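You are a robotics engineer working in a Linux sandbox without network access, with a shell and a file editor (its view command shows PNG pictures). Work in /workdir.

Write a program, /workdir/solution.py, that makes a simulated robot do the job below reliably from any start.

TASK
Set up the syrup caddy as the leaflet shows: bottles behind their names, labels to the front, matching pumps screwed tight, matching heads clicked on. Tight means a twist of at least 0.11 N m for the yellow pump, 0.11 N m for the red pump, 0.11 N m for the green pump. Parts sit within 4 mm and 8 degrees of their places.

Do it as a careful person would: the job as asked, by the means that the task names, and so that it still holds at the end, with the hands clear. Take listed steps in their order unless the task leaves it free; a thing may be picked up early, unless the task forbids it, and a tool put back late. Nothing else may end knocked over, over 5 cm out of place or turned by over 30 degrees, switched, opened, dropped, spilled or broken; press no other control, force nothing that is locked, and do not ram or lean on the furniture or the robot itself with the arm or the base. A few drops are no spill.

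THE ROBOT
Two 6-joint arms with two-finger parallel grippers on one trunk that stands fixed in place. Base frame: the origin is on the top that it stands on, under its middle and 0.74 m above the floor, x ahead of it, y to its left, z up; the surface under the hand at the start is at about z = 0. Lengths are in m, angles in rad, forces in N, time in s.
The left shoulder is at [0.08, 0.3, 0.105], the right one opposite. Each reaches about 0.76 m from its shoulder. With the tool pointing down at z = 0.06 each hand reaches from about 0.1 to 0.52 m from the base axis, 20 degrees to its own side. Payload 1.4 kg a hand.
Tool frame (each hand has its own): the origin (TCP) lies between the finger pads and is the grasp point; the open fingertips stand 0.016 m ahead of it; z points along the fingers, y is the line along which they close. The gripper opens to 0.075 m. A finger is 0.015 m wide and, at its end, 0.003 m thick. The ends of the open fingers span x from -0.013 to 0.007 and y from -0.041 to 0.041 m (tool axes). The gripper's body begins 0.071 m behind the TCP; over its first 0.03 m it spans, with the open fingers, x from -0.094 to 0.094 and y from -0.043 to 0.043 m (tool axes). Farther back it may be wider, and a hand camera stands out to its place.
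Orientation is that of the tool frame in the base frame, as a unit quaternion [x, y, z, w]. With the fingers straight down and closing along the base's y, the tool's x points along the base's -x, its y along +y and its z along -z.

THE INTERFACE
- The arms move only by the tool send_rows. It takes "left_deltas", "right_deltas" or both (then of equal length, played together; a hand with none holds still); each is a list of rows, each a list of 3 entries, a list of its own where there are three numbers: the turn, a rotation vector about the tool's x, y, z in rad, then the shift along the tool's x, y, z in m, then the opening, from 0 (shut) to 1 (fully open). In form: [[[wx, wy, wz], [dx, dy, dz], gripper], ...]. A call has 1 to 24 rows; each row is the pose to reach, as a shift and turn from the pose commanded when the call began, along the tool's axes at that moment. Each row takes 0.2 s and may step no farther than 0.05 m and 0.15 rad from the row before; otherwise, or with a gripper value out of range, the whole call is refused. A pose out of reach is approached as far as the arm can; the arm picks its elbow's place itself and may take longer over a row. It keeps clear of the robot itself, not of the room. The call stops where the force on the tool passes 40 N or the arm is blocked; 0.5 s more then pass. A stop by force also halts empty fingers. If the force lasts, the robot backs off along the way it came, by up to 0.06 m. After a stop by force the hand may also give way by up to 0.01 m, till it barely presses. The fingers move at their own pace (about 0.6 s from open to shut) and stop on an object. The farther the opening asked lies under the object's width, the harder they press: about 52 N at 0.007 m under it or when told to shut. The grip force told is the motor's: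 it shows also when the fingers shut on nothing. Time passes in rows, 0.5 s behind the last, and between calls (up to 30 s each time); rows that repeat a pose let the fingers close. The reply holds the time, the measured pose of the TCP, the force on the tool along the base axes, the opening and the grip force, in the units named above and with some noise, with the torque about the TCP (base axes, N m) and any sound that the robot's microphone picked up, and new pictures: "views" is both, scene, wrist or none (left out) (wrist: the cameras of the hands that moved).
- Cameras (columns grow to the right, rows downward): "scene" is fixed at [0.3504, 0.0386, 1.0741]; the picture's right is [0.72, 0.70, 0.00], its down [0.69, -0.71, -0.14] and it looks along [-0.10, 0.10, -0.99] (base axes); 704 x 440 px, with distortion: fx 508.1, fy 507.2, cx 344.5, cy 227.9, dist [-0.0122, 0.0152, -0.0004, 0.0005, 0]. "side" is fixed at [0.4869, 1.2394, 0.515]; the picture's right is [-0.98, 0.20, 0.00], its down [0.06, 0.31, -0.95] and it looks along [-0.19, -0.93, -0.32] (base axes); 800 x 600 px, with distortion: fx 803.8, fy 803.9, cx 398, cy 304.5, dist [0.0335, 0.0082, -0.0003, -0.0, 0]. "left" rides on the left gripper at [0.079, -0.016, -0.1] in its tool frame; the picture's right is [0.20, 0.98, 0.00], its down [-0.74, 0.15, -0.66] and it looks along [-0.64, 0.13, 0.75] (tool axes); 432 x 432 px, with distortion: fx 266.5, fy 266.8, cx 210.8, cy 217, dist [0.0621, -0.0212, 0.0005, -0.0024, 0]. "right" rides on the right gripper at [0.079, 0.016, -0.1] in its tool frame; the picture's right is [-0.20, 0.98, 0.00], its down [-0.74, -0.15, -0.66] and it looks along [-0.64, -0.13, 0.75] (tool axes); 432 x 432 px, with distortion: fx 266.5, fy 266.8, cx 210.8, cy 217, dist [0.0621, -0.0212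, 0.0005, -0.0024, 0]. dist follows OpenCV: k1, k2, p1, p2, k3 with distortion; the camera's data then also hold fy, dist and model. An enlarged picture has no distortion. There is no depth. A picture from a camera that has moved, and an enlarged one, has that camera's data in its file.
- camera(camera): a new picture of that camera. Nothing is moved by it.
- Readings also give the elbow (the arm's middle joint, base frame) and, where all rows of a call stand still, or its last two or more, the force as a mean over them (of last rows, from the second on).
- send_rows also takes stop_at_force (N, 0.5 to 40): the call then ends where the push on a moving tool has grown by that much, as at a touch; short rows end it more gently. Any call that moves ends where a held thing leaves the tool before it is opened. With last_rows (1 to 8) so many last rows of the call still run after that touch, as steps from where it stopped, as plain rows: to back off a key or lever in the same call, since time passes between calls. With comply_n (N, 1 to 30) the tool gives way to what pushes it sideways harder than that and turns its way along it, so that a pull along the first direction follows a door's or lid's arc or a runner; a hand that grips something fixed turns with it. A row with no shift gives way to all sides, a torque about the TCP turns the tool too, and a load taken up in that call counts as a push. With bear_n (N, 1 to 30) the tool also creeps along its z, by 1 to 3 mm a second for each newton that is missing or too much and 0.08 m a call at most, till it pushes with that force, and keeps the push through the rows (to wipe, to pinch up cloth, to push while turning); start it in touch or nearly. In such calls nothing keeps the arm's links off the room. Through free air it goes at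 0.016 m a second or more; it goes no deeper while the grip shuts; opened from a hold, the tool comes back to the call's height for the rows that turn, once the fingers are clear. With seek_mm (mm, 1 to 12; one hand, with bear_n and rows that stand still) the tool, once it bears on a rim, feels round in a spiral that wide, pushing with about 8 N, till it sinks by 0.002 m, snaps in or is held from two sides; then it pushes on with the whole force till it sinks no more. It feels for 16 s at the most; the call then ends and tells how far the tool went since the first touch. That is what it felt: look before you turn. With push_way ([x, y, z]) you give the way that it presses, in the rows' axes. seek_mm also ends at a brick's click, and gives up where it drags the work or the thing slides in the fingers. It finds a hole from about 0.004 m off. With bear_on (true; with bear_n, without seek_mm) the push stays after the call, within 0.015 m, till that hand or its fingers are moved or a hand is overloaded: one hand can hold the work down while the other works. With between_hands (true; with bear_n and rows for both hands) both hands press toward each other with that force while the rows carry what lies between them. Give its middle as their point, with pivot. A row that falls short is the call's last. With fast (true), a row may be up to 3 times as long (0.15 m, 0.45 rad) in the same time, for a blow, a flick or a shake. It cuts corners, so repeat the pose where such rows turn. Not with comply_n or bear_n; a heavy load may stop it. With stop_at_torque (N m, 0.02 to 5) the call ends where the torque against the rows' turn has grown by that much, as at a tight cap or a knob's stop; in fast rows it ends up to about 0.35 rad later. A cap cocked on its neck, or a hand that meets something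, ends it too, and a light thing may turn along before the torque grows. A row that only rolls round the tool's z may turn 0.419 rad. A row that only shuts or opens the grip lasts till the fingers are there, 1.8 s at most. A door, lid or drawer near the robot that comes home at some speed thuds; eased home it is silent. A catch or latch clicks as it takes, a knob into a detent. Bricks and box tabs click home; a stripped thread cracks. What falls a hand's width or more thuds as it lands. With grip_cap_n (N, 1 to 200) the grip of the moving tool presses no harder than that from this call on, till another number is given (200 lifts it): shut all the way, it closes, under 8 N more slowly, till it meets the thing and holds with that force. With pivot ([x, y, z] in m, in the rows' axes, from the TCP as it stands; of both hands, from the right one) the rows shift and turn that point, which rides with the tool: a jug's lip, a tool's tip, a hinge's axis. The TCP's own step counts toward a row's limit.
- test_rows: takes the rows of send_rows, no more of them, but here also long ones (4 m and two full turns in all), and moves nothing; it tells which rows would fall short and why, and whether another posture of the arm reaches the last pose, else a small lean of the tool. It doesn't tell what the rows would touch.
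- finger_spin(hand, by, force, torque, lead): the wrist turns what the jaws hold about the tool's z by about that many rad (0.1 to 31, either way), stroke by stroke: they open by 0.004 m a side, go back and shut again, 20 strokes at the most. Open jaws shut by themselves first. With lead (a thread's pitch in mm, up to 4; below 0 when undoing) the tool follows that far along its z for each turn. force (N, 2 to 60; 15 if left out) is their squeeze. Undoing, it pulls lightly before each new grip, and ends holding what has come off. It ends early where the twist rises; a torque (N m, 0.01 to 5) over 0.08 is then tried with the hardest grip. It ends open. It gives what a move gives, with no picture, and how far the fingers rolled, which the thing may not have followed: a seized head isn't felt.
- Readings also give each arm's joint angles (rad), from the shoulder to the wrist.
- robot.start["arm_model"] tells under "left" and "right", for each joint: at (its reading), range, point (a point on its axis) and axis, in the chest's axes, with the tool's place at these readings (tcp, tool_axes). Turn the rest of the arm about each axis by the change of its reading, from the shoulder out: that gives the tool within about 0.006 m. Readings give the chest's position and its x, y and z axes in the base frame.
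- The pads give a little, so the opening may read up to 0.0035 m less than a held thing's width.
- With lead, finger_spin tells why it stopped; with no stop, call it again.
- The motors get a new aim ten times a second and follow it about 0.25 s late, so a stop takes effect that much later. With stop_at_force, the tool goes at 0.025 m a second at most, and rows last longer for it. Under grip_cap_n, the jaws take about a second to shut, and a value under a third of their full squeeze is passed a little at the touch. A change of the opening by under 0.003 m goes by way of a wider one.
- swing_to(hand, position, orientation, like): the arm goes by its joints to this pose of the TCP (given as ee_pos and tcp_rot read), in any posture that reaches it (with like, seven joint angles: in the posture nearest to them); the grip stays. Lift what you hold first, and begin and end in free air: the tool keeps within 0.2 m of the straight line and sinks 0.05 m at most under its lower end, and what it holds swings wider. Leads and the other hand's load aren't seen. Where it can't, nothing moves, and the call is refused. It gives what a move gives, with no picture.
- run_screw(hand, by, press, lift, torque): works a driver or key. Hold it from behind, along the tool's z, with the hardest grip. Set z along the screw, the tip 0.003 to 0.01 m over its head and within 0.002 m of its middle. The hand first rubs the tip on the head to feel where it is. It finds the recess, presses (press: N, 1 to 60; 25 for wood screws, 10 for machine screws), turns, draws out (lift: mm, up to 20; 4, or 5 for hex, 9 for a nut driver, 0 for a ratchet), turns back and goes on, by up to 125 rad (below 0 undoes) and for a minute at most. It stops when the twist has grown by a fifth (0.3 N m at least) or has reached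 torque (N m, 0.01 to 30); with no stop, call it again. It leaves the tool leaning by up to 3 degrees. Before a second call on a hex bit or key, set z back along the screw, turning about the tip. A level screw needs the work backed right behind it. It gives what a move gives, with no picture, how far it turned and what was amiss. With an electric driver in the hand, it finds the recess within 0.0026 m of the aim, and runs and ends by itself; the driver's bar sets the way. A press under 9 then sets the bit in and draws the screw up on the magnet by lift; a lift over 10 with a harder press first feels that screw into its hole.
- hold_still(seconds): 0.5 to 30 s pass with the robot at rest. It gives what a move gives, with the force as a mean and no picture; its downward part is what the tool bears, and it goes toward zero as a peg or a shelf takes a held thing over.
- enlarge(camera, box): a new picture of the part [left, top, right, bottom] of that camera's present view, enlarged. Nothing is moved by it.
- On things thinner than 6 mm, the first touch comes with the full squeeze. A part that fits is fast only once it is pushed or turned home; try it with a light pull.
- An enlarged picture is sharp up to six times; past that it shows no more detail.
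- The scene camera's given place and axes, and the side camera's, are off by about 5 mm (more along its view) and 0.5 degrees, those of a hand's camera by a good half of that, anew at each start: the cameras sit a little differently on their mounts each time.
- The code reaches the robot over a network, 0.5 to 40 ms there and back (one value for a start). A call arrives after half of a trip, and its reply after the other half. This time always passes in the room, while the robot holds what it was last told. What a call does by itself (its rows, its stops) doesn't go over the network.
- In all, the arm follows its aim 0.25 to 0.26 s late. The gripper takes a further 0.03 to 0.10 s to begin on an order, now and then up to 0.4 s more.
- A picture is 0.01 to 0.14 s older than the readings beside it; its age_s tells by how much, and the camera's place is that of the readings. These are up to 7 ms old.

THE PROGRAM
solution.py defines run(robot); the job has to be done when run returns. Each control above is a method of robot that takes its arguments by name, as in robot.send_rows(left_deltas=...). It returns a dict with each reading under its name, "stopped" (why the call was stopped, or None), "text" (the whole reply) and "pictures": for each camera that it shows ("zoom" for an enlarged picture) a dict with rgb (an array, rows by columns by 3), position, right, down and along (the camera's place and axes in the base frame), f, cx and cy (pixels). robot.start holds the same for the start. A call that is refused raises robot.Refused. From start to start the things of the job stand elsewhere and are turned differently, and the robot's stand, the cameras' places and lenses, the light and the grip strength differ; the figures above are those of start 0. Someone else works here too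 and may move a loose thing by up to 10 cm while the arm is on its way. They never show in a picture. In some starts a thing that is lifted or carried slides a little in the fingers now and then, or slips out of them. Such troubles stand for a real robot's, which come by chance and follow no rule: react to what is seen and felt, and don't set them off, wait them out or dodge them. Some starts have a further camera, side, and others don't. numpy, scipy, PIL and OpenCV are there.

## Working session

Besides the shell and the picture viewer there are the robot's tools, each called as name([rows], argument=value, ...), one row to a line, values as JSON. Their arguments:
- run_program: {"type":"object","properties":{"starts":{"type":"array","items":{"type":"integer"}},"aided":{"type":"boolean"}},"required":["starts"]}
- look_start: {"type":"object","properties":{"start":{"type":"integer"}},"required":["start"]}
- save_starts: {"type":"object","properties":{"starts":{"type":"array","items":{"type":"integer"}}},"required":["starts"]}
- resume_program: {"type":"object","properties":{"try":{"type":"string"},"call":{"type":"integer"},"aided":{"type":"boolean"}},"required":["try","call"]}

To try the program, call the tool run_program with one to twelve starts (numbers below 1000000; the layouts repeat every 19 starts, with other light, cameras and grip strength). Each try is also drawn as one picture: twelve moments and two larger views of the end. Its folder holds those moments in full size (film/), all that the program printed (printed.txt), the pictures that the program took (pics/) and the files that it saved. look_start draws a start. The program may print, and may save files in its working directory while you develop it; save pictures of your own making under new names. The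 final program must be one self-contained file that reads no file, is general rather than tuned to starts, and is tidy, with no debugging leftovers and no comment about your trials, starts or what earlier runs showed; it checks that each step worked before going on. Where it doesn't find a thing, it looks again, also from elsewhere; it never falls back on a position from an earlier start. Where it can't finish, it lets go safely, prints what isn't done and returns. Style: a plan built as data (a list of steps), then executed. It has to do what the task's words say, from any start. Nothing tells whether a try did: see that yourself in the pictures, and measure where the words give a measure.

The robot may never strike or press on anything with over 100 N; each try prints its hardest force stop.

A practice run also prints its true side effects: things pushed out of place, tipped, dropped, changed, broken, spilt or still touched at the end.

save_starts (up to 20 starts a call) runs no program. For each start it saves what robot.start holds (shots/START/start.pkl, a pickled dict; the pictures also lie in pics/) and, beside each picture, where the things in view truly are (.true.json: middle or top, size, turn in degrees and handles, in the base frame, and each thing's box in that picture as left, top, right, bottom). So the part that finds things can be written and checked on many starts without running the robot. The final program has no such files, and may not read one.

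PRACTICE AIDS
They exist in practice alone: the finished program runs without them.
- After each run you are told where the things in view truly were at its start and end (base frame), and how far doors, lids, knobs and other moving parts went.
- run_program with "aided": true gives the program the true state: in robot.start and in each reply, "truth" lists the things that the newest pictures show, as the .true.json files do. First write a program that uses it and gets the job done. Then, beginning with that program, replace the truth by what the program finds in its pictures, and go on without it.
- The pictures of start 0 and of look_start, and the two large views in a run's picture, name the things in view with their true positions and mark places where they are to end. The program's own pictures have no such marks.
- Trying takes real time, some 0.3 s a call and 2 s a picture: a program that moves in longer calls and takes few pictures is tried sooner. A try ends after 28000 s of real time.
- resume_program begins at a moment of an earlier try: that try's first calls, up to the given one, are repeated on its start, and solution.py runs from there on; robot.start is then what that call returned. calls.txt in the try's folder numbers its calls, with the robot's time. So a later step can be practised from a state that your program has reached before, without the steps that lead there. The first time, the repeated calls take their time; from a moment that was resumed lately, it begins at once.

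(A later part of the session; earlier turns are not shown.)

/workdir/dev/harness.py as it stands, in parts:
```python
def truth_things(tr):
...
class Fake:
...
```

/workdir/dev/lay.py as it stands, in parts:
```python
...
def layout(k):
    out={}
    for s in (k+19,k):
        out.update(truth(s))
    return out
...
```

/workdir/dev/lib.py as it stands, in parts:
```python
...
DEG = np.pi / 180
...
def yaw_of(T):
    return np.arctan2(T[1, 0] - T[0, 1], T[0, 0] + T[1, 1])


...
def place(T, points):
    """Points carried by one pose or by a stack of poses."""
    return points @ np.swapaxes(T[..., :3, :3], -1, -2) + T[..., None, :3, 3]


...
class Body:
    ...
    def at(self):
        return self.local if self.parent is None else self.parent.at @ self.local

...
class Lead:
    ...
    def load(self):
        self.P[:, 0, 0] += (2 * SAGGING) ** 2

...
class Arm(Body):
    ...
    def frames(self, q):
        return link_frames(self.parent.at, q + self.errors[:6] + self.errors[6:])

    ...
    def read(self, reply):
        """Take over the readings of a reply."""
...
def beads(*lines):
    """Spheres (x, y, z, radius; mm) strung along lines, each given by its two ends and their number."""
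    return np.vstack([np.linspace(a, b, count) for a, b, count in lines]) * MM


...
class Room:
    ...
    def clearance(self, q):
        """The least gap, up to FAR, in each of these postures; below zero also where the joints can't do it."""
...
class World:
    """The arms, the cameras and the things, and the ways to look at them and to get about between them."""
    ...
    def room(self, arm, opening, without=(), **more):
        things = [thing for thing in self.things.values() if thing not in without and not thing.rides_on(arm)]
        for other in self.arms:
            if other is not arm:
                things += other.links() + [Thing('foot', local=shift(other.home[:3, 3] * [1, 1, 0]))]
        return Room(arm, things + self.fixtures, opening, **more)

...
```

```bash
cd /workdir/dev; cat src/80_job.py src/90_plan.py
```

```text
# ---------------------------------------------------------------- taking, carrying and setting down

def corners(thing):
    return place(thing.at, np.vstack([solid.points for solid in thing.solids()]))


def level(at):
    return upright(at[:3, 3], yaw_of(at))


def seat(world, thing):
    """What the thing belongs on, and its pose there."""
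    caddy = world.need('caddy')
    if thing.kind == 'bottle':
        return caddy, shift(world.slots[thing.colour], 0, SLOT_FLOOR)
    if thing.kind == 'pump':
        return world.need(f'{thing.colour} bottle'), shift(0, 0, PUMP_LOOSE)
    pump = world.need(f'{thing.colour} pump')
    return pump, upright(HEAD_SEAT * UP, yaw_of(caddy.at) - yaw_of(pump.at))


def seat_pose(world, thing):
    base, local = seat(world, thing)
    return level(base.at @ local)


def errand(world, thing):
    """The poses in which the thing may be taken and set on its seat, and the heights that free it from both."""
    handling = HANDLING[thing.kind]
    sources, targets = (spun(at) if thing.kind == 'pump' else at[None] for at in (level(thing.at), seat_pose(world, thing)))
    return sources, targets, handling.lift if thing.at[2, 3] < 0.004 or thing.kind == 'pump' else handling.drop, handling.drop


def holds(arm, thing):
    return -0.0045 < arm.gap - HANDLING[thing.kind].width < 0.002


def see(world, arm, things, focus=None):
    """Look at these things with the hand's camera; they have to be near where they were thought to be."""
    for _ in range(2):
        seen = world.look(arm, things, np.vstack([corners(thing) for thing in things]) if focus is None else focus)
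        missed = [thing for thing in things if thing not in seen]
        if not missed:
            return
        for thing in missed:
            world.belief.loosen(thing, 4 * drift(thing))
    raise Trouble(f'the {missed[0].name} is not where it was thought to be')


def take(world, thing, move):
    """Grasp the thing and lift it clear of what it stood on."""
    arm, handling = move.arm, HANDLING[thing.kind]
    world.make_ready(arm)
    grasp = inv(thing.at) @ move.source @ move.grasp
    world.travel(arm, approach(arm, thing.at @ grasp, handling.hover)[-1], handling.opening)
    see(world, arm, [thing])
    way_down = approach(arm, thing.at @ grasp, handling.hover)[::-1]
    if world.room(arm, handling.opening, without=[thing]).clearance(way_down[:-2]).min() < 0.002:
        raise Trouble(f'the hand does not get down to the {thing.name}')
    arm.follow(way_down[:-2], 0.02)
    see(world, arm, [thing])
    arm.settle(thing.at @ grasp, 0.0012)
    between_pads = twist(np.eye(4), inv(arm.at) @ thing.at @ grasp) * [1, 0, 1, 0, 1, 0]
    arm.grip(0.0, grip_cap_n=200)
    if not holds(arm, thing):
        raise Trouble(f'the fingers missed the {thing.name}')
    thing.origin = level(thing.at @ grasp @ inv(move.grasp)), move.lift
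    world.belief.put(thing, arm, nudge(np.eye(4), between_pads) @ inv(move.grasp), spread(0.6, 0.6, 0.6, 0.6))
    arm.follow(arm.joints(raised(arm.at, np.linspace(0, move.lift, 12))), 0.015)
    see(world, arm, [thing])


def carry(world, arm, thing, goal):
    """Take the held thing to a pose in free air."""
    room = world.room(arm, arm.gap, load=thing, hold=thing.local)
    for margin in (MARGIN, MARGIN / 2, MARGIN / 4):
        path = load_path(room, thing, thing.local, thing.at, goal, margin)
        if path is not None:
            return arm.follow(path, 0.025)
    raise Trouble(f'there is no clear way for the {thing.name}')


def lower(arm, thing, goal, force=0.0):
    """Move the held thing straight to a pose; tells how far it stayed above it."""
    path = arm.joints(between(thing.at, goal, 0.004) @ inv(thing.local))
    if slack(path).min() < 0:
        raise Trouble(f'the arm does not reach with the {thing.name}')
    arm.follow(np.vstack([path, arm.straining(path[-1], force)]), 0.008, free=False)
    return thing.at[2, 3] - goal[2, 3]


def feel_way(arm, thing, goal, radius, wag):
    """Let the held thing, resting on a rim, circle and wag about its goal so that it finds the way down."""
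    turns = np.linspace(0, 6 * np.pi, 60)
    width = np.minimum(turns / turns[-1] * 1.5, (turns[-1] - turns) / 1.5).clip(0, 1)
    circles = np.c_[radius * np.cos(turns), radius * np.sin(turns), np.zeros((60, 3)), wag * np.sin(1.7 * turns)]
    arm.follow(arm.joints(nudge(goal, circles * width[:, None]) @ inv(thing.local)), 0.6 * radius, free=False)
    say('   feel', thing.name, round(1000 * (thing.at[2, 3] - goal[2, 3]), 1))
    return thing.at[2, 3] - goal[2, 3]


def let_go(world, arm, thing, base, local, covariance):
    handling = HANDLING[thing.kind]
    arm.grip(handling.opening)
    world.belief.put(thing, base, local, covariance)
    world.belief.loosen(world.things['caddy'], spread(0.7, 0, 0, 0.3))
    arm.follow(approach(arm, arm.at, handling.hover), 0.02)


def set_down(world, arm, thing, spot, drop):
    """Leave the held thing on a free place."""
    carry(world, arm, thing, raised(spot, drop))
    world.look(arm, [thing], corners(thing))
    lower(arm, thing, raised(spot, -0.0015))
    let_go(world, arm, thing, None, spot, drift(thing.moved(spot)))


def shift_aside(world, thing, move):
    take(world, thing, move)
    set_down(world, move.arm, thing, move.target, move.drop)
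    see(world, move.arm, [thing])


def bring(world, thing):
    """Get the thing into a hand and over its seat, setting it down on the way if the grasp has to change."""
    for _ in range(3):
        move = direct_move(world, thing, *errand(world, thing))
        if move:
            take(world, thing, move)
            carry(world, move.arm, thing, raised(move.target, move.drop))
            return move.arm
        move = detour(world, thing, *errand(world, thing))
        if not move:
            break
        shift_aside(world, thing, move)
    raise Trouble(f'no hand can take the {thing.name} to its place')


def line_up(world, arm, thing, height, within, focus=None):
    """Bring the held thing exactly over its seat, watching both; gives a function for the poses over that seat."""
    def over(gap):
        at = raised(seat_pose(world, thing), gap)
        return upright(at[:3, 3], yaw_of(thing.at)) if thing.kind == 'pump' else at

    for _ in range(4):
        see(world, arm, [thing, seat(world, thing)[0]], focus)
        miss = twist(thing.at, over(height))
        if slack(arm.joints(over(height) @ inv(thing.local))) < 0:
            raise Trouble(f'the arm does not reach with the {thing.name}')
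        arm.settle(over(height), within, thing)
        if norm(miss[:3]) < 0.0025 and norm(miss[3:]) < 1.5 * DEG:
            break
    return over


def inspect(world, thing, points, normals):
    """Look at these points on a thing's sides with the hand that gets the best view of them."""
    for arm in sorted(world.arms, key=lambda arm: arm is not world.nearest_arm(thing)):
        for far in (0.26, 0.36):
            posture = world.viewpoint(arm, points, normals, far=far)
            if posture is not None:
                world.make_ready(arm)
                world.travel(arm, posture, FULL_OPENING)
                return see(world, arm, [thing])
    raise Trouble(f'no hand gets a view of the {thing.name}')


def free_hand(world, arm):
    """Put back what the hand holds, or leave it on what lies below, and raise the hand."""
    thing = world.load_of(arm)
    if thing and arm.gap > 0.004:
        spot, lift = thing.origin
        try:
            room = world.room(arm, arm.gap, load=thing, hold=thing.local)
            way_up = arm.joints(raised(arm.at, np.linspace(0, HANDLING[thing.kind].drop, 30)))
            way_up = way_up[:(slack(np.vstack([way_up, HIGHEST])) > 0).argmin()]
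            if len(way_up):
                arm.follow(way_up[:np.minimum(room.clearance(way_up), 0.006).argmax() + 1], 0.01)
            return set_down(world, arm, thing, spot, lift)
        except Trouble:
            if thing.parent is arm:
                try:
                    arm.follow(approach(arm, arm.at, min(-corners(thing)[:, 2].min(), 0) - 0.002), 0.005, False, stop_at_force=5)
                except Trouble:
                    pass
    if thing and thing.parent is arm:
        world.lose(thing)
    if arm.asked < arm.gap - 0.002:
        arm.grip(min(arm.gap + 0.018, FULL_OPENING))
    if arm.at[2, 3] < 0.2:
        arm.follow(approach(arm, arm.at, 0.05), 0.02)


# ---------------------------------------------------------------- the steps of the job

THREAD_PITCH = 0.003
RUNNING_TWIST = 0.15
FINAL_TWIST = 0.25


def clear_view(world, _):
    """Draw both arms up, in and aside, out of the scene camera's way."""
    for arm in world.arms:
        arm.follow(approach(arm, arm.at, 0.07), 0.02)
        arm.follow(np.array([np.r_[arm.q[0], PARKED[1:]], PARKED * [arm.side, 1, 1, 1, 1, 1]]))


def find_everything(world, _):
    survey(world)
    for name in NAMES:
        world.need(name)


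def read_names(world, name):
    """Learn from the caddy's plates which side is its front, and which bottle belongs where."""
    caddy = world.need(name)
    world.plates[:] = -1
    world.make_ready(world.nearest_arm(caddy))
    for _ in range(5):
        for side, hues in enumerate(world.plates):
            orders = [order for order in permutations(range(3)) if ((hues == order) | (hues < 0)).all()]
            if len(orders) == 1:
                world.turn_frame(caddy, side * np.pi)
                world.slots = {COLOURS[hue]: (k - 1) * SLOT_PITCH for k, hue in enumerate(orders[0])}
                return
        sides = [side for side in range(2) if (world.plates[side] == len(COLOURS)).sum() < 2] or [0, 1]
        frames = caddy.at @ pose(rot(2, np.array(sides) * np.pi))
        points = place(frames, np.array([[x, -0.042, 0.021] for x in (-SLOT_PITCH, 0, SLOT_PITCH)]))
        inspect(world, caddy, points.reshape(-1, 3), np.repeat(-frames[:, :3, 1], 3, 0))
    raise Trouble('the names on the caddy could not be read')


def find_label(world, bottle, by_sight):
    """Turn the bottle's frame so that its front is the label: the face that shows it, or the last one left."""
    for _ in range(6):
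        scores = world.faces[bottle.name]
        left = np.flatnonzero(~(scores < BLANK))
        if (scores > LABELLED).any() or len(left) == 1 and not by_sight:
            face = left[np.nan_to_num(scores[left]).argmax()]
            world.faces[bottle.name] = np.roll(scores, -face)
            return world.turn_frame(bottle, face * np.pi / 2)
        if not len(left):
            scores[:], left = np.nan, np.arange(4)
        frames = bottle.at @ pose(rot(2, left * np.pi / 2))
        points = place(frames, np.array([[x, -0.027, z] for x in (-0.012, 0.012) for z in (0.034, 0.072)]))
        inspect(world, bottle, points.reshape(-1, 3), np.repeat(-frames[:, :3, 1], 4, 0))
    raise Trouble(f'the label of the {bottle.name} could not be found')


def free_head(world, name):
    """Move a head to open ground if the filled caddy would keep the hands from it."""
    later = copy.copy(world)
    later.things = {thing.name: thing.moved(thing.at) for thing in world.things.values()}
    for thing in [later.need(f'{colour} {kind}') for kind in ('bottle', 'pump') for colour in COLOURS]:
        thing.local = seat_pose(later, thing)
    head, task = world.need(name), errand(later, later.need(name))
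    if not direct_move(later, later.things[name], *task):
        move = detour(world, head, *task, later)
        if move:
            shift_aside(world, head, move)


def stand_bottle(world, name):
    bottle = world.need(name)
    find_label(world, bottle, False)
    arm = bring(world, bottle)
    for _ in range(3):
        over = line_up(world, arm, bottle, 0.034, 0.0006, corners(bottle))
        entered = lower(arm, bottle, over(0.018)) < 0.005 or feel_way(arm, bottle, over(0.021), 0.004, 5 * DEG) < 0.0035
        if entered and lower(arm, bottle, over(-0.002)) < 0.007:
            break
        lower(arm, bottle, over(0.038))
    else:
        raise Trouble(f'the {name} does not go into its pocket')
    let_go(world, arm, bottle, *seat(world, bottle), SEATS['bottle'])
    see(world, arm, [bottle])
    find_label(world, bottle, True)
    check_seated(world, bottle)


def check_seated(world, thing):
    miss = twist(seat(world, thing)[1], thing.local)
    if norm(miss[:3]) > 0.004 or norm(miss[3:]) > 7 * DEG:
        raise Trouble(f'the {thing.name} does not sit right')


def insert_pump(world, name):
    pump = world.need(name)
    arm = bring(world, pump)
    over = line_up(world, arm, pump, 0.106, 0.0012)
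    if lower(arm, pump, over(0.04)) > 0.006:
        raise Trouble(f'the {name} does not go into the neck')
    for _ in range(3):
        see(world, arm, [pump])
        arm.settle(over(0.03), 0.0008, pump)
        if lower(arm, pump, over(-0.002)) < 0.006 or feel_way(arm, pump, over(0.001), 0.003, 0) < 0.003:
            break
        lower(arm, pump, over(0.034))
    else:
        raise Trouble(f'the {name} does not come down on the neck')
    let_go(world, arm, pump, *seat(world, pump), SEATS['pump'])
    see(world, arm, [pump])


def stroke_for(world, pump):
    """The arm and the grasp that turn the collar farthest, and the grasp's headings from first to last."""
    strokes = []
    for arm in world.arms:
        x, y, _ = pump.at[:3, 3] - arm.home[:3, 3]
        headings = np.arctan2(y, x) + np.arange(105, -106, -7.5) * DEG
        costs = rate(world, arm, pump, COLLAR_GRASPS, upright(pump.at[:3, 3] - 0.005 * UP, headings), 0.012)
        for k, able in enumerate(np.isfinite(costs)):
            runs = np.split(np.arange(len(able)), np.flatnonzero(np.diff(able)) + 1)
            strokes += [(len(run) - 4 * k - 20 * np.hypot(x, y), arm, COLLAR_GRASPS[k], headings[run])
                        for run in runs if able[run[0]] and len(run) > 4]
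    if not strokes:
        raise Trouble(f'no hand can turn the {pump.name}')
    return max(strokes, key=lambda stroke: stroke[0])[1:]


def screw_pump(world, name):
    """Turn the collar stroke by stroke, until it is down and resists the final twist."""
    pump, handling = world.need(name), HANDLING['pump']
    arm, grasp, headings = stroke_for(world, pump)
    first, span = headings[0], np.ptp(headings)

    def tools(turned):
        return raised(upright(pump.at[:3, 3], first - turned) @ grasp, -turned * THREAD_PITCH / (2 * np.pi))

    def turn(**options):
        """One clockwise stroke; tells whether the twist stopped it, and how far it went."""
        path = [arm.straining(q, 2.0) for q in arm.joints(tools(np.linspace(0, span, 30)))]
        try:
            arm.follow(np.array(path), free=False, **options)
            resisted = False
        except Trouble:
            resisted = 'torque' in (arm.reply['stopped'] or '')
            if not resisted:
                raise
        return resisted, (first - yaw_of(arm.at @ inv(grasp)) + 0.5) % (2 * np.pi) - 0.5

    world.make_ready(arm)
    world.travel(arm, approach(arm, tools(0.0), handling.hover)[-1], handling.opening)
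    see(world, arm, [pump])
    arm.follow(approach(arm, tools(0.0), handling.hover)[::-1], 0.02)
    resisted, tight = False, False
    for _ in range(int(7 * np.pi / span) + 3):
        world.belief.loosen(pump, spread(0.3, 1.0, 0.7, 0))
        see(world, arm, [pump])
        arm.settle(tools(0.0), 0.0008)
        last = resisted or pump.local[2, 3] < PUMP_TIGHT + 0.0008
        arm.grip(0.0, grip_cap_n=200 if last else 20)
        if not holds(arm, pump):
            raise Trouble(f'the fingers missed the {name}')
        resisted, turned = turn(step=0.007, stop_at_torque=FINAL_TWIST) if last else turn(step=0.018, stop_at_torque=RUNNING_TWIST)
        say('   stroke', last, resisted, round(turned / DEG), round(pump.local[2, 3] * 1000, 1), round(lean_of(-arm.at) / DEG))
        tight = last and resisted
        arm.grip(handling.opening, grip_cap_n=200)
        if not tight:
            arm.follow(arm.joints(tools(np.linspace(turned, 0, 30))), 0.02)
        pump.local[2, 3] = max(pump.local[2, 3] - turned * THREAD_PITCH / (2 * np.pi), PUMP_TIGHT)
        if tight:
            break
    world.belief.loosen(pump, spread(0.3, 1.0, 0.7, 0))
    see(world, arm, [pump])
    arm.follow(approach(arm, arm.at, handling.hover), 0.02)
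    if not tight or pump.local[2, 3] > PUMP_TIGHT + 0.002:
        raise Trouble(f'the {name} does not screw down tight')


def click_head(world, name):
    head = world.need(name)
    pump = seat(world, head)[0]
    arm = bring(world, head)
    for force in (14, 18, 22):
        top = corners(pump)[corners(pump)[:, 2] > pump.at[2, 3] - 0.001]
        over = line_up(world, arm, head, 0.014, 0.0004, np.vstack([corners(head), top]))
        lower(arm, head, over(0.007))
        gap = lower(arm, head, over(0.0), force)
        say('   press', round(gap * 1000, 1), arm.heard)
        snapped = 'snap' in arm.heard
        lower(arm, head, over(0.0))
        if snapped:
            break
        lower(arm, head, over(0.016))
    else:
        raise Trouble(f'the {name} does not click on')
    let_go(world, arm, head, *seat(world, head), SEATS['head'])
    see(world, arm, [head])
    check_seated(world, head)


# ---------------------------------------------------------------- the plan

# Steps run in the order of their stages; after names the act and the thing that have to be done first.
Step = namedtuple('Step', 'stage words act name after')
PLAN = [
    Step(0, 'clear the view', clear_view, None, None),
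    Step(1, 'find everything', find_everything, None, None),
    Step(2, 'read the names on the caddy', read_names, 'caddy', None),
    *[Step(3, f'get the {c} head within reach', free_head, f'{c} head', (read_names, 'caddy')) for c in COLOURS],
    *[Step(4, f'stand the {c} bottle behind its name', stand_bottle, f'{c} bottle', (read_names, 'caddy')) for c in COLOURS],
    *[step for c in COLOURS for step in (
        Step(5, f'put the {c} pump into its bottle', insert_pump, f'{c} pump', (stand_bottle, f'{c} bottle')),
        Step(5, f'screw the {c} pump tight', screw_pump, f'{c} pump', (insert_pump, f'{c} pump')))],
    *[Step(6, f'click the {c} head on', click_head, f'{c} head', (screw_pump, f'{c} pump')) for c in COLOURS],
]
TRIES = 4


def recover(world):
    """Empty and park the hands, then see anew where everything is."""
    for act in [lambda arm=arm: free_hand(world, arm) for arm in world.arms] + [lambda: survey(world)]:
        try:
            act()
        except (Trouble, world.robot.Refused) as trouble:
            print(f'While clearing up: {trouble}.')


def execute(world):
    tries = Counter()
    while True:
        ready = [step for step in PLAN if (step.act, step.name) not in world.done and tries[step] < TRIES
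                 and (step.after is None or step.after in world.done)]
        if not ready:
            break
        step = min(ready, key=lambda step: (step.stage, tries[step]))
        tries[step] += 1
        say('STEP', step.words, len(world.robot.L))
        try:
            step.act(world, step.name)
            world.done.add((step.act, step.name))
        except (Trouble, world.robot.Refused) as trouble:
            print(f'Could not {step.words}: {trouble}.', len(world.robot.L))
            say('TROUBLE', trouble)
            recover(world)
    for arm in world.arms:
        world.park(arm)
    left = [step.words for step in PLAN if (step.act, step.name) not in world.done and step.act is not free_head]
    print('Not done: ' + '; '.join(left) + '.' if left else 'The caddy is set up.')
```

```bash
cd /workdir/dev; for f in build.py ed.py log.py harness.py r2.py replay.py calls.py lay.py p1.py p3.py mont.py; do echo "#### $f"; cat $f; done; ls ../runs | tail -20; ls ../shots | head -50 | tr '\n' ' '; ls ../shots/0 ../shots/0/pics
```

```text
#### build.py
import glob,sys
def source(upto='99'):
    return ''.join(open(f).read() for f in sorted(glob.glob('/workdir/dev/src/*.py')) if f.split('/')[-1][:2]<=upto)
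if __name__=='__main__':
    s=source()
    open('/workdir/dev/lib.py','w').write(s)
    for f in sys.argv[1:]: s+='\n'+open('/workdir/dev/'+f).read()
    open('/workdir/solution.py','w').write(s)
#### ed.py
def sub(f,a,b,n=1):
    f='/workdir/dev/src/'+f if '/' not in f and f[0].isdigit() else f
    s=open(f).read();assert a in s,(f,a);open(f,'w').write(s.replace(a,b,n))
def cut(f,a,b,new):
    """replace from a up to (not including) b; b None = end"""
    f='/workdir/dev/src/'+f if '/' not in f and f[0].isdigit() else f
    s=open(f).read();i=s.index(a);j=len(s) if b is None else s.index(b,i+1);open(f,'w').write(s[:i]+new+s[j:])
#### log.py
import pickle,numpy as np
np.set_printoptions(precision=2,suppress=True,linewidth=170)
class Log:
    def __init__(s,robot): s.r=robot;s.L=[('start',{},s.strip(robot.start))];s.Refused=robot.Refused;s.start=robot.start;s.n=0;s.tag=None
    def strip(s,r):
        import cv2
        r=dict(r)
        r['pictures']={c:{k:(cv2.imencode('.png',v)[1].tobytes() if k=='rgb' else v) for k,v in p.items()} for c,p in r.get('pictures',{}).items()}
        return r
    def __getattr__(s,n):
        def f(**k):
            r=getattr(s.r,n)(**k);s.L.append((n,dict(k,tag=s.tag),s.strip(r)));return r
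        return f
    def save(s): pickle.dump(s.L,open('log.pkl','wb'))
def load(run):
    import cv2,glob
    L=pickle.load(open(glob.glob(f'/workdir/runs/{run}*/log.pkl')[0],'rb'))
    for n,k,r in L:
        for p in r['pictures'].values(): p['rgb']=cv2.imdecode(np.frombuffer(p['rgb'],np.uint8),1)
    return L
#### harness.py
def truth_things(tr):
    out={}
    for t in tr:
        n=t['name'];c=np.array(t['centre'],float);y=t['yaw']*DEG
        col=[v for k,v in dict(vanilla='yellow',cherry='red',mint='green',yellow='yellow',red='red',green='green').items() if k in n]
        col=col[0] if col else None
        kind=n.split()[-1]
        if kind=='leaflet': T=upright(c,y)@pose(rot(0,-30*DEG),(0,-.093,-c[2]))
        else: T=upright(c,y)@shift({'caddy':(0,0,-.018),'bottle':(0,0,-.062),'pump':(0,0,.023),'head':(0,.012,-.011),'stand':(0,0,-.056)}[kind])
        th=Thing(kind,col,T);th.tilt=t.get('tilt');out[th.name]=th
    return out
def sh(t): return np.r_[t[:3]*1000,t[3:]/DEG].round(1)
def seed(W,tr):
    for t in truth_things(tr).values(): W.add(t,spread(2,0.3,0.2,1.5) if t.kind!='pump' else spread(2,.6,1,.01))
class Fake:
    def __init__(s,st): s.start=st
#### r2.py
import traceback,re
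LINES=[]
def say(*a): LINES.append(' '.join(str(x) for x in a))
def ab(n): return ''.join(w[0] for w in n.split())
_look=World.look;_fit=Fit.__init__;FITS=[]
def fit_(s,*a,**k): _fit(s,*a,**k);FITS.append(s)
Fit.__init__=fit_
def look_(W,arm,watched=(),focus=None):
    c=arm.at;n=len(W.robot.L);FITS.clear();was=[t.local for t in watched];s=_look(W,arm,watched,focus);tr=truth_things(W.robot.L[n][2].get('truth') or [])
    w=[]
    for t,b in zip(watched,was):
        f=[f for f in FITS if list(f.support)==[t.name]]
        w.append('%s[%s] d%s'%(ab(t.name),' '.join('%.2f'%x.merit for x in f),sh(twist(b,t.local)))+(' e%s'%sh(twist(tr[t.name].at,t.at))[[0,1,2,5]] if t.name in tr else ''))
    say('  #%d'%(len(W.robot.L)-1),sh(twist(c,arm.at))[:3],' '.join('%s%.0f'%(ab(n),100*v) for n,v in FITS[0].support.items()),'|',' '.join(w));return s
World.look=look_
def survey(W):
    for arm in W.arms: W.park(arm)
    n=len(W.robot.L);scene_views(W);tr=truth_things(W.robot.L[n][2]['truth'])
    if not W.things: tr={**truth_things(W.robot.start['truth']),**tr}
    for n,t in tr.items():
        o=W.things.get(n)
        if o is None or norm((o.at-t.at)[:3,3])>.006 or (t.tilt or 0)>8 and n!='leaflet':
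            if len(W.robot.L)>25: print('  FOUND',n,(t.at[:3,3]*1000).round(),'tilt',t.tilt,'was',o and (o.at[:3,3]*1000).round(),len(W.robot.L))
            if (t.tilt or 0)>8 and n!='leaflet':
                if o: W.lose(o)
                continue
            if t.kind in('bottle','caddy'): t.local=t.local@pose(rot(2,W.random.integers(4)*np.pi/(2 if t.kind=='bottle' else 1)))
            W.add(t,spread(2,0.3,0.2,1.5) if t.kind!='pump' else spread(2,.6,1,.01))
def run(robot):
    R=Log(robot);W=World(R)
    try: execute(W)
    except Exception: print(traceback.format_exc()[-600:])
    finally:
        R.save();open('say.txt','w').write(re.sub(r'(?<=\[) +| +(?= )|(?<=\d)\.(?=[ \]])','','\n'.join(LINES)))
#### replay.py
"""replay RUN look-numbers...: runs the run's own solution.py against its log and draws the looks"""
import sys,pickle,glob,cv2,numpy as np,os
from log import load
from mont import mont
class End(BaseException): pass
class Replay:
    class Refused(Exception): pass
    def __init__(s,L,stop): s.L,s.i,s.start,s.stop=L,0,L[0][2],stop
    def __getattr__(s,n):
        def f(**k):
            s.i+=1
            if s.i>min(s.stop,len(s.L)-1): raise End
            if s.L[s.i][0]!=n: print('DIVERGED at',s.i,n,s.L[s.i][0]);raise End
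            return s.L[s.i][2]
        return f
def draw(G,fit,view,k=2):
    im=cv2.resize(view.rgb[:,:,::-1],None,fx=k,fy=k,interpolation=cv2.INTER_CUBIC)
    im=(255*(im/255.)**0.7).astype(np.uint8)
    for fit,b in [(f,b) for f in fit for b in f.batches]:
        if b['view'] is not view: continue
        u=view.pixels(fit.camera,b['points']);ok=(b['like']>0.35)&(abs(b['miss'])<3*b['noise'])
        for p,o in zip(u,ok): cv2.circle(im,tuple(((p+.5)*k-.5).round().astype(int)),2,(255,255,0) if o else (255,0,255),-1)
    return im
def replay(run,wanted,hook=None,src=None,stop=None):
    L=load(run);G={'__name__':'x'};exec(compile(open(src or glob.glob(f'/workdir/runs/{run}*/solution.py')[0]).read(),'sol','exec'),G)
    G['Log'].save=lambda s:None;R=Replay(L,stop or max(wanted)+1);ims=[];fits=[]
    F=G['Fit'];init=F.__init__
    def init2(s,views,*a,**k): init(s,views,*a,**k);s.views=views;fits.append(s)
    F.__init__=init2;obs=G['World'].look
    def obs2(W,arm,*a,**k):
        fits.clear();r=obs(W,arm,*a,**k)
        if R.i in wanted:
            shown=[fits[0]]+[max([f for f in fits if list(f.support)==[t.name]],key=lambda f:f.merit+.07*(f.reach==.05)) for t in (a[0] if a else [])]
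            for v in fits[0].views[-1 if os.environ.get('Z') else 0:]:
                im=draw(G,shown,v);cv2.putText(im,str(R.i),(8,40),0,1.2,(0,255,255),2);ims.append(im)
            if hook: hook(G,W,R,shown,arm.camera,fits[0].views)
        return r
    G['World'].look=obs2;cwd=os.getcwd();os.makedirs('/tmp/rp',exist_ok=True);os.chdir('/tmp/rp')
    try: G['run'](R)
    except End: pass
    os.chdir(cwd);return ims
def show(G,W,R,fits,eye,views):
    tr=G['truth_things'](R.L[R.i][2].get('truth') or [])
    print(R.i,'err',(np.array([a.errors[:6]+a.errors[6:] for a in W.arms if a.camera is eye])*57.3).round(1))
    for n,t in tr.items():
        if n in W.things and n!='leaflet' and any(n in f.support for f in fits): print('    ',n,G['sh'](G['twist'](t.at,W.things[n].at)))
if __name__=='__main__':
    ims=replay(sys.argv[1],[int(a) for a in sys.argv[2:]],show)
    if ims: mont(ims,'/workdir/dev/m.png',min(len(ims),4 if len(ims)>6 else 3 if len(ims)>4 else 2),400 if len(ims)>6 else 520 if len(ims)>4 else 600)
#### calls.py
import sys;sys.path.insert(0,'/workdir/dev')
import pickle,glob,numpy as np
L=pickle.load(open(glob.glob(f'/workdir/runs/{sys.argv[1]}*/log.pkl')[0],'rb'))
a,b=(int(sys.argv[2]),int(sys.argv[3])) if len(sys.argv)>3 else (0,len(L))
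for i,(n,k,r) in list(enumerate(L))[a:b]:
    if n in('camera','enlarge'): continue
    h=k.get('hand') or ('left' if 'left_deltas' in k else 'right')
    ex=[l for l in r['text'].split('\n') if not l.startswith(('left_','right_','t:','chest','left joints','right joints'))]
    print(i,n[:6],h[0],len(k.get(h+'_deltas',[])),'t',r.get('t'),r.get(h+'_ee_pos'),'F',r.get(h+'_force'),'g',r.get(h+'_opening'),r.get(h+'_finger_force'),' '.join(ex)[:400])
#### lay.py
import sys,json,glob,pickle;sys.path.insert(0,'dev')
import numpy as np,cv2
def truth(s):
    out={}
    for f in glob.glob(f'/workdir/shots/{s}/pics/*.true.json'):
        for t in json.load(open(f))['things']: out[t['name']]=t
    return out
def layout(k):
    out={}
    for s in (k+19,k):
        out.update(truth(s))
    return out
if __name__=='__main__':
    ims=[]
    for k in range(19):
        tr=layout(k);st=pickle.load(open(f'shots/{k}/start.pkl','rb'))
        im=np.full((400,400,3),255,np.uint8);P=lambda p:(int(200-p[1]*400),int(340-p[0]*400))
        for n,t in tr.items():
            c=np.array(t['centre'][:2]);y=np.radians(t['yaw']);R=np.array([[np.cos(y),-np.sin(y)],[np.sin(y),np.cos(y)]]);s=np.array(t['size'][:2])/2
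            col=(0,200,220) if 'yellow' in n or 'vanilla' in n else (0,0,220) if 'red' in n or 'cherry' in n else (0,160,0) if 'green' in n or 'mint' in n else (90,90,90)
            pts=[P(c+R@(s*[a,b])) for a,b in((-1,-1),(1,-1),(1,1),(-1,1))]
            cv2.polylines(im,[np.array(pts)],True,col,1);cv2.line(im,pts[0],pts[1],col,3)
        for b in((0.06,0.3),(0.06,-0.3),(0,0)): cv2.circle(im,P(b),18,(0,0,0),1)
        for h in('left','right'): cv2.drawMarker(im,P(st[h+'_ee_pos']),(255,0,0))
        cv2.putText(im,f'{k} n={len(tr)}',(5,15),0,.5,(0,0,0));cv2.rectangle(im,(0,0),(399,399),(0,0,0))
        ims.append(im[20:])
        cv2.putText(ims[-1],f'{k} n={len(tr)}',(5,15),0,.5,(0,0,0))
    ims.append(ims[0]*0)
    cv2.imwrite('dev/m.png',np.vstack([np.hstack(ims[i:i+5]) for i in range(0,20,5)]))
#### p1.py
import sys,pickle,time,copy;sys.path.insert(0,'dev')
from lib import *
from lay import layout
exec(open('dev/harness.py').read())
np.set_printoptions(precision=2,suppress=True,linewidth=170)
f=lambda m:'---------' if m is None else '%s%3.0f/%3.1f'%(m.arm.hand[0],np.arcsin((m.grasp[:3,2]@np.cross(m.grasp[:3,1],UP)))/DEG,m.cost)
for k in map(int,sys.argv[1:]) if sys.argv[1:] else range(19):
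    W=World(Fake(pickle.load(open(f'shots/{k}/start.pkl','rb'))));seed(W,layout(k).values());t0=time.time()
    for a in W.arms: a.q=np.array([1.2*a.side,-.5,1.5,1.3,0,0]);a.correct(0)
    C=W.things['caddy'].at;s=''
    for kind,z in(('bottle',.009),('pump',.009+.116),('head',.009+.11+.036)):
        H=HANDLING[kind];s+=' |'
        for i,c in enumerate(COLOURS):
            t=W.things[f'{c} {kind}'];goal=C@shift((i-1)*.09,0,z)
            a=(W,t,spun(t.at) if kind=='pump' else t.at[None],spun(goal) if kind=='pump' else goal[None],H.lift,H.drop)
            m=direct_move(*a)
            if m is None:
                m=detour(*a);s+=' ['+f(m)+']'
                if m: m=direct_move(W,t,m.target[None],*a[3:])
            if kind=='head' or s[-1]==']' or m is None: s+=' '+f(m)
            t.local=goal if kind!='pump' else raised(goal,-.006)
    print('%2d'%k,s,'%.0fs'%(time.time()-t0))
#### p3.py
# blind retreat clearance, and strokes, for all layouts
import sys,pickle,time,os;os.chdir('/workdir');sys.path.insert(0,'dev')
from lib import *
from lay import layout
exec(open('dev/harness.py').read())
for k in range(19):
    W=World(Fake(pickle.load(open(f'shots/{k}/start.pkl','rb'))));seed(W,layout(k).values());s=''
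    for a in W.arms:
        up=approach(a,a.at,.07);P=np.vstack([up,np.linspace(up[-1],np.r_[up[-1][0],PARKED[1:]],30),np.linspace(np.r_[up[-1][0],PARKED[1:]],PARKED*[a.side,1,1,1,1,1],30)])
        c=W.room(a,.075).clearance(P)*1000;s+=' %s start %3.0f up %3.0f in %3.0f swing %3.0f'%(a.hand[0],c[0],c[:len(up)].min(),c[len(up):-30].min(),c[-30:].min())
    for a in W.arms: a.q=PARKED*[a.side,1,1,1,1,1];a.correct(0)
    W.slots=dict(zip(COLOURS,(-.09,0,.09)))
    for kind in('bottle','pump'):
        for c in COLOURS: t=W.things[f'{c} {kind}'];t.local=seat_pose(W,t)
    for c in COLOURS:
        a,g,h=stroke_for(W,W.things[f'{c} pump']);s+=' %s%.0f/%.0f'%(a.hand[0],lean_of(-g)/DEG,np.ptp(h)/DEG)
    print(k,s)
#### mont.py
import sys,cv2,numpy as np
def mont(files,out,cols=3,w=520,label=True):
    ims=[]
    for f in files:
        im=cv2.imread(f) if isinstance(f,str) else f
        im=cv2.resize(im,(w,int(round(im.shape[0]*w/im.shape[1]))),interpolation=cv2.INTER_AREA if im.shape[1]>w else cv2.INTER_CUBIC)
        if label and isinstance(f,str): cv2.putText(im,f.split('/')[-1][:-4],(4,14),0,0.5,(0,255,255),1)
        ims.append(im)
    rows=[]
    for k in range(0,len(ims),cols):
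        g=ims[k:k+cols];h=max(i.shape[0] for i in g)
        g=[np.pad(i,((0,h-i.shape[0]),(0,0),(0,0))) for i in g]
        g+=[np.zeros((h,w,3),np.uint8)]*(cols-len(g))
        rows.append(np.hstack(g))
    cv2.imwrite(out,np.vstack(rows))
if __name__=='__main__':
    mont(sys.argv[4:],sys.argv[1],int(sys.argv[2]),int(sys.argv[3]))
006_start15
007_start0
007_start1
007_start8
008_start12
009_start0
010_start8
011_start8
012_start8
013_start8
014_start8
015_start8
016_start2
016_start4
017_start2
017_start4
017_start5
017_start7
018_start2
018_start6
0 1 10 11 12 13 14 15 16 17 18 19 2 20 21 22 23 24 25 26 27 28 29 3 30 31 32 33 34 35 36 37 39 4 5 6 7 8 9 ../shots/0:
pics
start.pkl

../shots/0/pics:
000_left.json
000_left.png
000_left.true.json
000_right.json
000_right.png
000_right.true.json
000_scene.json
000_scene.png
000_scene.true.json
000_side.json
000_side.png
000_side.true.json
```

```bash
cd /workdir; python3 dev/mont.py dev/m.png 3 640 $(for s in 0 1 2 3 4 5 6 7 8; do echo shots/$s/pics/000_scene.png; done); cat shots/0/pics/000_scene.true.json | head -c 1500
```

```text
{"time_s": 0.0, "things": [{"name": "small vanilla bottle", "centre": [0.407, 0.279, 0.062], "size": [0.05, 0.05, 0.124], "yaw": 78.0, "tilt": 0, "foot_top_z": [0.0, 0.124], "box": [421, 215, 455, 251]}, {"name": "small cherry bottle", "centre": [0.424, 0.051, 0.062], "size": [0.05, 0.05, 0.124], "yaw": -137.0, "tilt": 0, "foot_top_z": [0.0, 0.124], "box": [356, 308, 384, 335]}, {"name": "small mint bottle", "centre": [0.497, 0.243, 0.062], "size": [0.05, 0.05, 0.124], "yaw": -151.0, "tilt": 0, "foot_top_z": [0.0, 0.124], "box": [443, 261, 480, 291]}, {"name": "yellow pump", "centre": [0.232, -0.161, 0.089], "size": [0.035, 0.035, 0.138], "yaw": -130.0, "tilt": 0, "foot_top_z": [0.02, 0.158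], "box": [206, 323, 227, 343]}, {"name": "yellow pump head", "centre": [0.109, 0.015, 0.011], "size": [0.024, 0.048, 0.021], "yaw": -149.0, "tilt": 0, "foot_top_z": [0.0, 0.021], "box": [240, 216, 253, 240]}, {"name": "red pump", "centre": [0.312, -0.066, 0.089], "size": [0.035, 0.035, 0.138], "yaw": -130.0, "tilt": 0, "foot_top_z": [0.02, 0.158], "box": [274, 316, 294, 336]}, {"name": "red pump head", "centre": [0.156, -0.101, 0.011], "size": [0.024, 0.048, 0.021], "yaw": -93.0, "tilt": 0, "foot_top_z": [0.0, 0.021], "box": [215, 274, 235, 293]}, {"name": "green pump", "centre": [0.272, -0.113, 0.089], "size": [0.035, 0.035, 0.138], "yaw": -130.0, "tilt": 0, "foot_top_z": [0.02, 0.158], "box": [240, 319, 260, 339]}, {"name": "green pump head", "centre": [0.027, -0.116, 0.011], "size": [0.
```

View /workdir/dev/m.png

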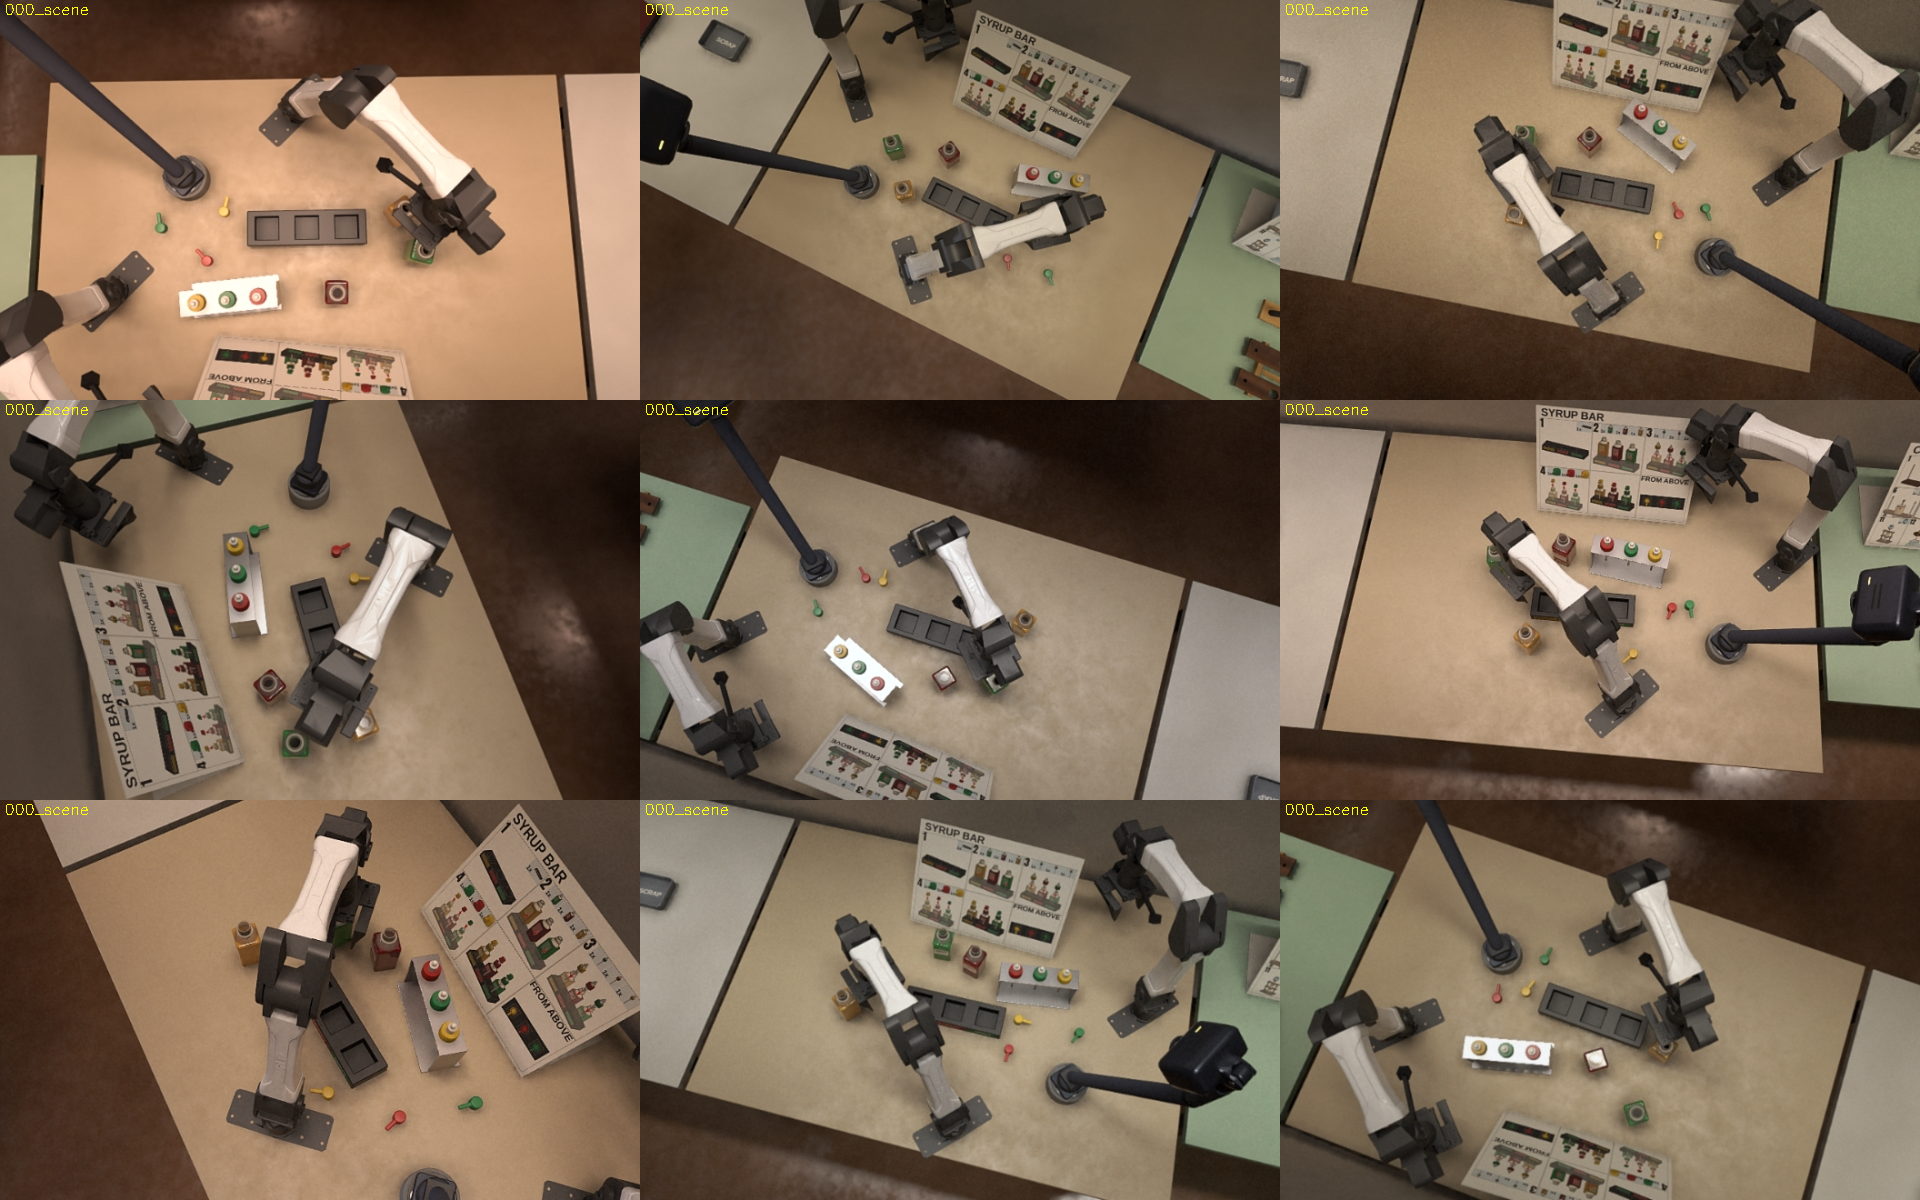

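```bash
cd /workdir; cat > dev/p4.py <<'EOF'
import sys,pickle,time,os;os.chdir('/workdir');sys.path.insert(0,'dev')
from lib import *
from lay import layout
exec(open('dev/harness.py').read())
np.set_printoptions(precision=3,suppress=True,linewidth=170)
W=World(Fake(pickle.load(open(f'shots/0/start.pkl','rb'))));a=W.arms[0];R=W.room(a,.075)
for p in [(-.9,1.9,1.5),(-.9,1.6,1.5),(-.5,1.5,1.3),(-.5,1.3,1.45),(-.1,1.1,1.3),(-.1,0.9,1.45),(.3,.6,1.2)]:
    q=np.r_[0,p,0,0];F=a.frames(q);c=np.vstack([place(F[k],s[:,:3]) for k,s in R.beads.items()])-[.06,.3,0];r=R.radii;h=len(R.beads[6])
    print(p,'tcp',F[-1][:3,3]-[.06,.3,0],'xrange',(c[:,0]-r).min().round(3),(c[:,0]+r).max().round(3),'top',(c[:,2]+r).max().round(3),'hand low',(c[-h:,2]-r[-h:]).min().round(3),R.clearance(q[None]))
for k in range(19):
    T=truth_things(layout(k).values());L=T['leaflet'].at;st=pickle.load(open(f'shots/{k}/start.pkl','rb'))
    print(k,'leaflet',L[:2,3],round(yaw_of(L)/DEG),'caddy',T['caddy'].at[:2,3],'stand',T['stand'].at[:2,3],round(yaw_of(T['stand'].at)/DEG),'hands',np.array(st['left_ee_pos']),np.array(st['right_ee_pos']))
P=np.array([t.at[:2,3]*[1,-1 if k==1 else 1] for k in range(19) for t in truth_things(layout(k).values()).values() if t.kind!='leaflet']);print(P.min(0),P.max(0))
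EOF
python3 dev/p4.py
```

```text
(-0.9, 1.9, 1.5) tcp [0.096 0.    0.233] xrange -0.233 0.139 top 0.494 hand low 0.217 [0.05]
(-0.9, 1.6, 1.5) tcp [0.094 0.    0.318] xrange -0.249 0.11 top 0.547 hand low 0.289 [0.05]
(-0.5, 1.5, 1.3) tcp [0.217 0.    0.327] xrange -0.153 0.242 top 0.562 hand low 0.311 [0.05]
(-0.5, 1.3, 1.45) tcp [0.187 0.    0.365] xrange -0.162 0.206 top 0.597 hand low 0.343 [0.05]
(-0.1, 1.1, 1.3) tcp [0.317 0.    0.358] xrange -0.052 0.342 top 0.593 hand low 0.342 [0.05]
(-0.1, 0.9, 1.45) tcp [0.287 0.    0.396] xrange -0.061 0.307 top 0.628 hand low 0.374 [0.05]
(0.3, 0.6, 1.2) tcp [0.438 0.    0.397] xrange -0.026 0.454 top 0.618 hand low 0.354 [0.05]
0 leaflet [ 0.465 -0.074] -141 caddy [0.279 0.11 ] stand [ 0.272 -0.113] -130 hands [0.397 0.295 0.126] [ 0.29  -0.376  0.128]
1 leaflet [0.496 0.01 ] -45 caddy [ 0.279 -0.18 ] stand [ 0.528 -0.19 ] -28 hands [0.304 0.296 0.134] [ 0.398 -0.296  0.124]
2 leaflet [ 0.501 -0.06 ] -136 caddy [0.315 0.145] stand [ 0.354 -0.054] -164 hands [0.396 0.295 0.124] [ 0.304 -0.296  0.127]
3 leaflet [0.488 0.031] -127 caddy [0.315 0.216] stand [0.304 0.007] -143 hands [0.393 0.296 0.125] [ 0.306 -0.296  0.13 ]
4 leaflet [0.554 0.038] -138 caddy [0.315 0.216] stand [ 0.32  -0.006] -157 hands [0.395 0.295 0.124] [ 0.304 -0.296  0.127]
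5 leaflet [ 0.474 -0.021] -136 caddy [0.315 0.216] stand [0.328 0.046] -143 hands [0.395 0.295 0.124] [ 0.298 -0.244  0.128]
6 leaflet [0.434 0.005] -139 caddy [0.279 0.251] stand [0.333 0.071] -153 hands [0.396 0.296 0.136] [ 0.307 -0.295  0.18 ]
7 leaflet [ 0.472 -0.037] -138 caddy [0.315 0.145] stand [ 0.258 -0.076] -128 hands [0.397 0.296 0.126] [ 0.291 -0.373  0.127]
8 leaflet [0.502 0.008] -131 caddy [0.244 0.145] stand [ 0.249 -0.08 ] -120 hands [0.304 0.296 0.134] [ 0.305 -0.296  0.127]
9 leaflet [ 0.485 -0.001] -132 caddy [0.315 0.216] stand [0.336 0.001] -112 hands [0.398 0.296 0.131] [ 0.306 -0.296  0.127]
10 leaflet [ 0.477 -0.074] -139 caddy [0.315 0.145] stand [ 0.318 -0.054] -166 hands [0.393 0.296 0.127] [ 0.292 -0.374  0.128]
11 leaflet [ 0.508 -0.046] -131 caddy [0.315 0.145] stand [ 0.332 -0.074] -115 hands [0.397 0.296 0.127] [ 0.305 -0.296  0.127]
12 leaflet [ 0.432 -0.13 ] -132 caddy [0.315 0.145] stand [ 0.289 -0.081] -139 hands [0.396 0.295 0.129] [ 0.297 -0.243  0.128]
13 leaflet [ 0.398 -0.021] -136 caddy [0.315 0.216] stand [ 0.262 -0.021] -127 hands [0.397 0.295 0.127] [ 0.396 -0.299  0.129]
14 leaflet [ 0.539 -0.021] -134 caddy [0.35 0.18] stand [ 0.39  -0.052] -128 hands [0.394 0.295 0.124] [ 0.307 -0.296  0.127]
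15 leaflet [ 0.463 -0.092] -137 caddy [0.279 0.11 ] stand [ 0.353 -0.075] -142 hands [0.395 0.295 0.144] [ 0.237 -0.459  0.127]
16 leaflet [ 0.474 -0.014] -131 caddy [0.279 0.18 ] stand [ 0.301 -0.008] -163 hands [0.398 0.295 0.119] [ 0.305 -0.296  0.127]
17 leaflet [0.498 0.03 ] -137 caddy [0.315 0.216] stand [0.322 0.034] -113 hands [0.396 0.295 0.124] [ 0.305 -0.296  0.127]
18 leaflet [0.467 0.006] -133 caddy [0.315 0.216] stand [ 0.307 -0.004] -142 hands [0.397 0.295 0.128] [ 0.302 -0.296  0.128]
[ 0.022 -0.161] [0.584 0.469]
```

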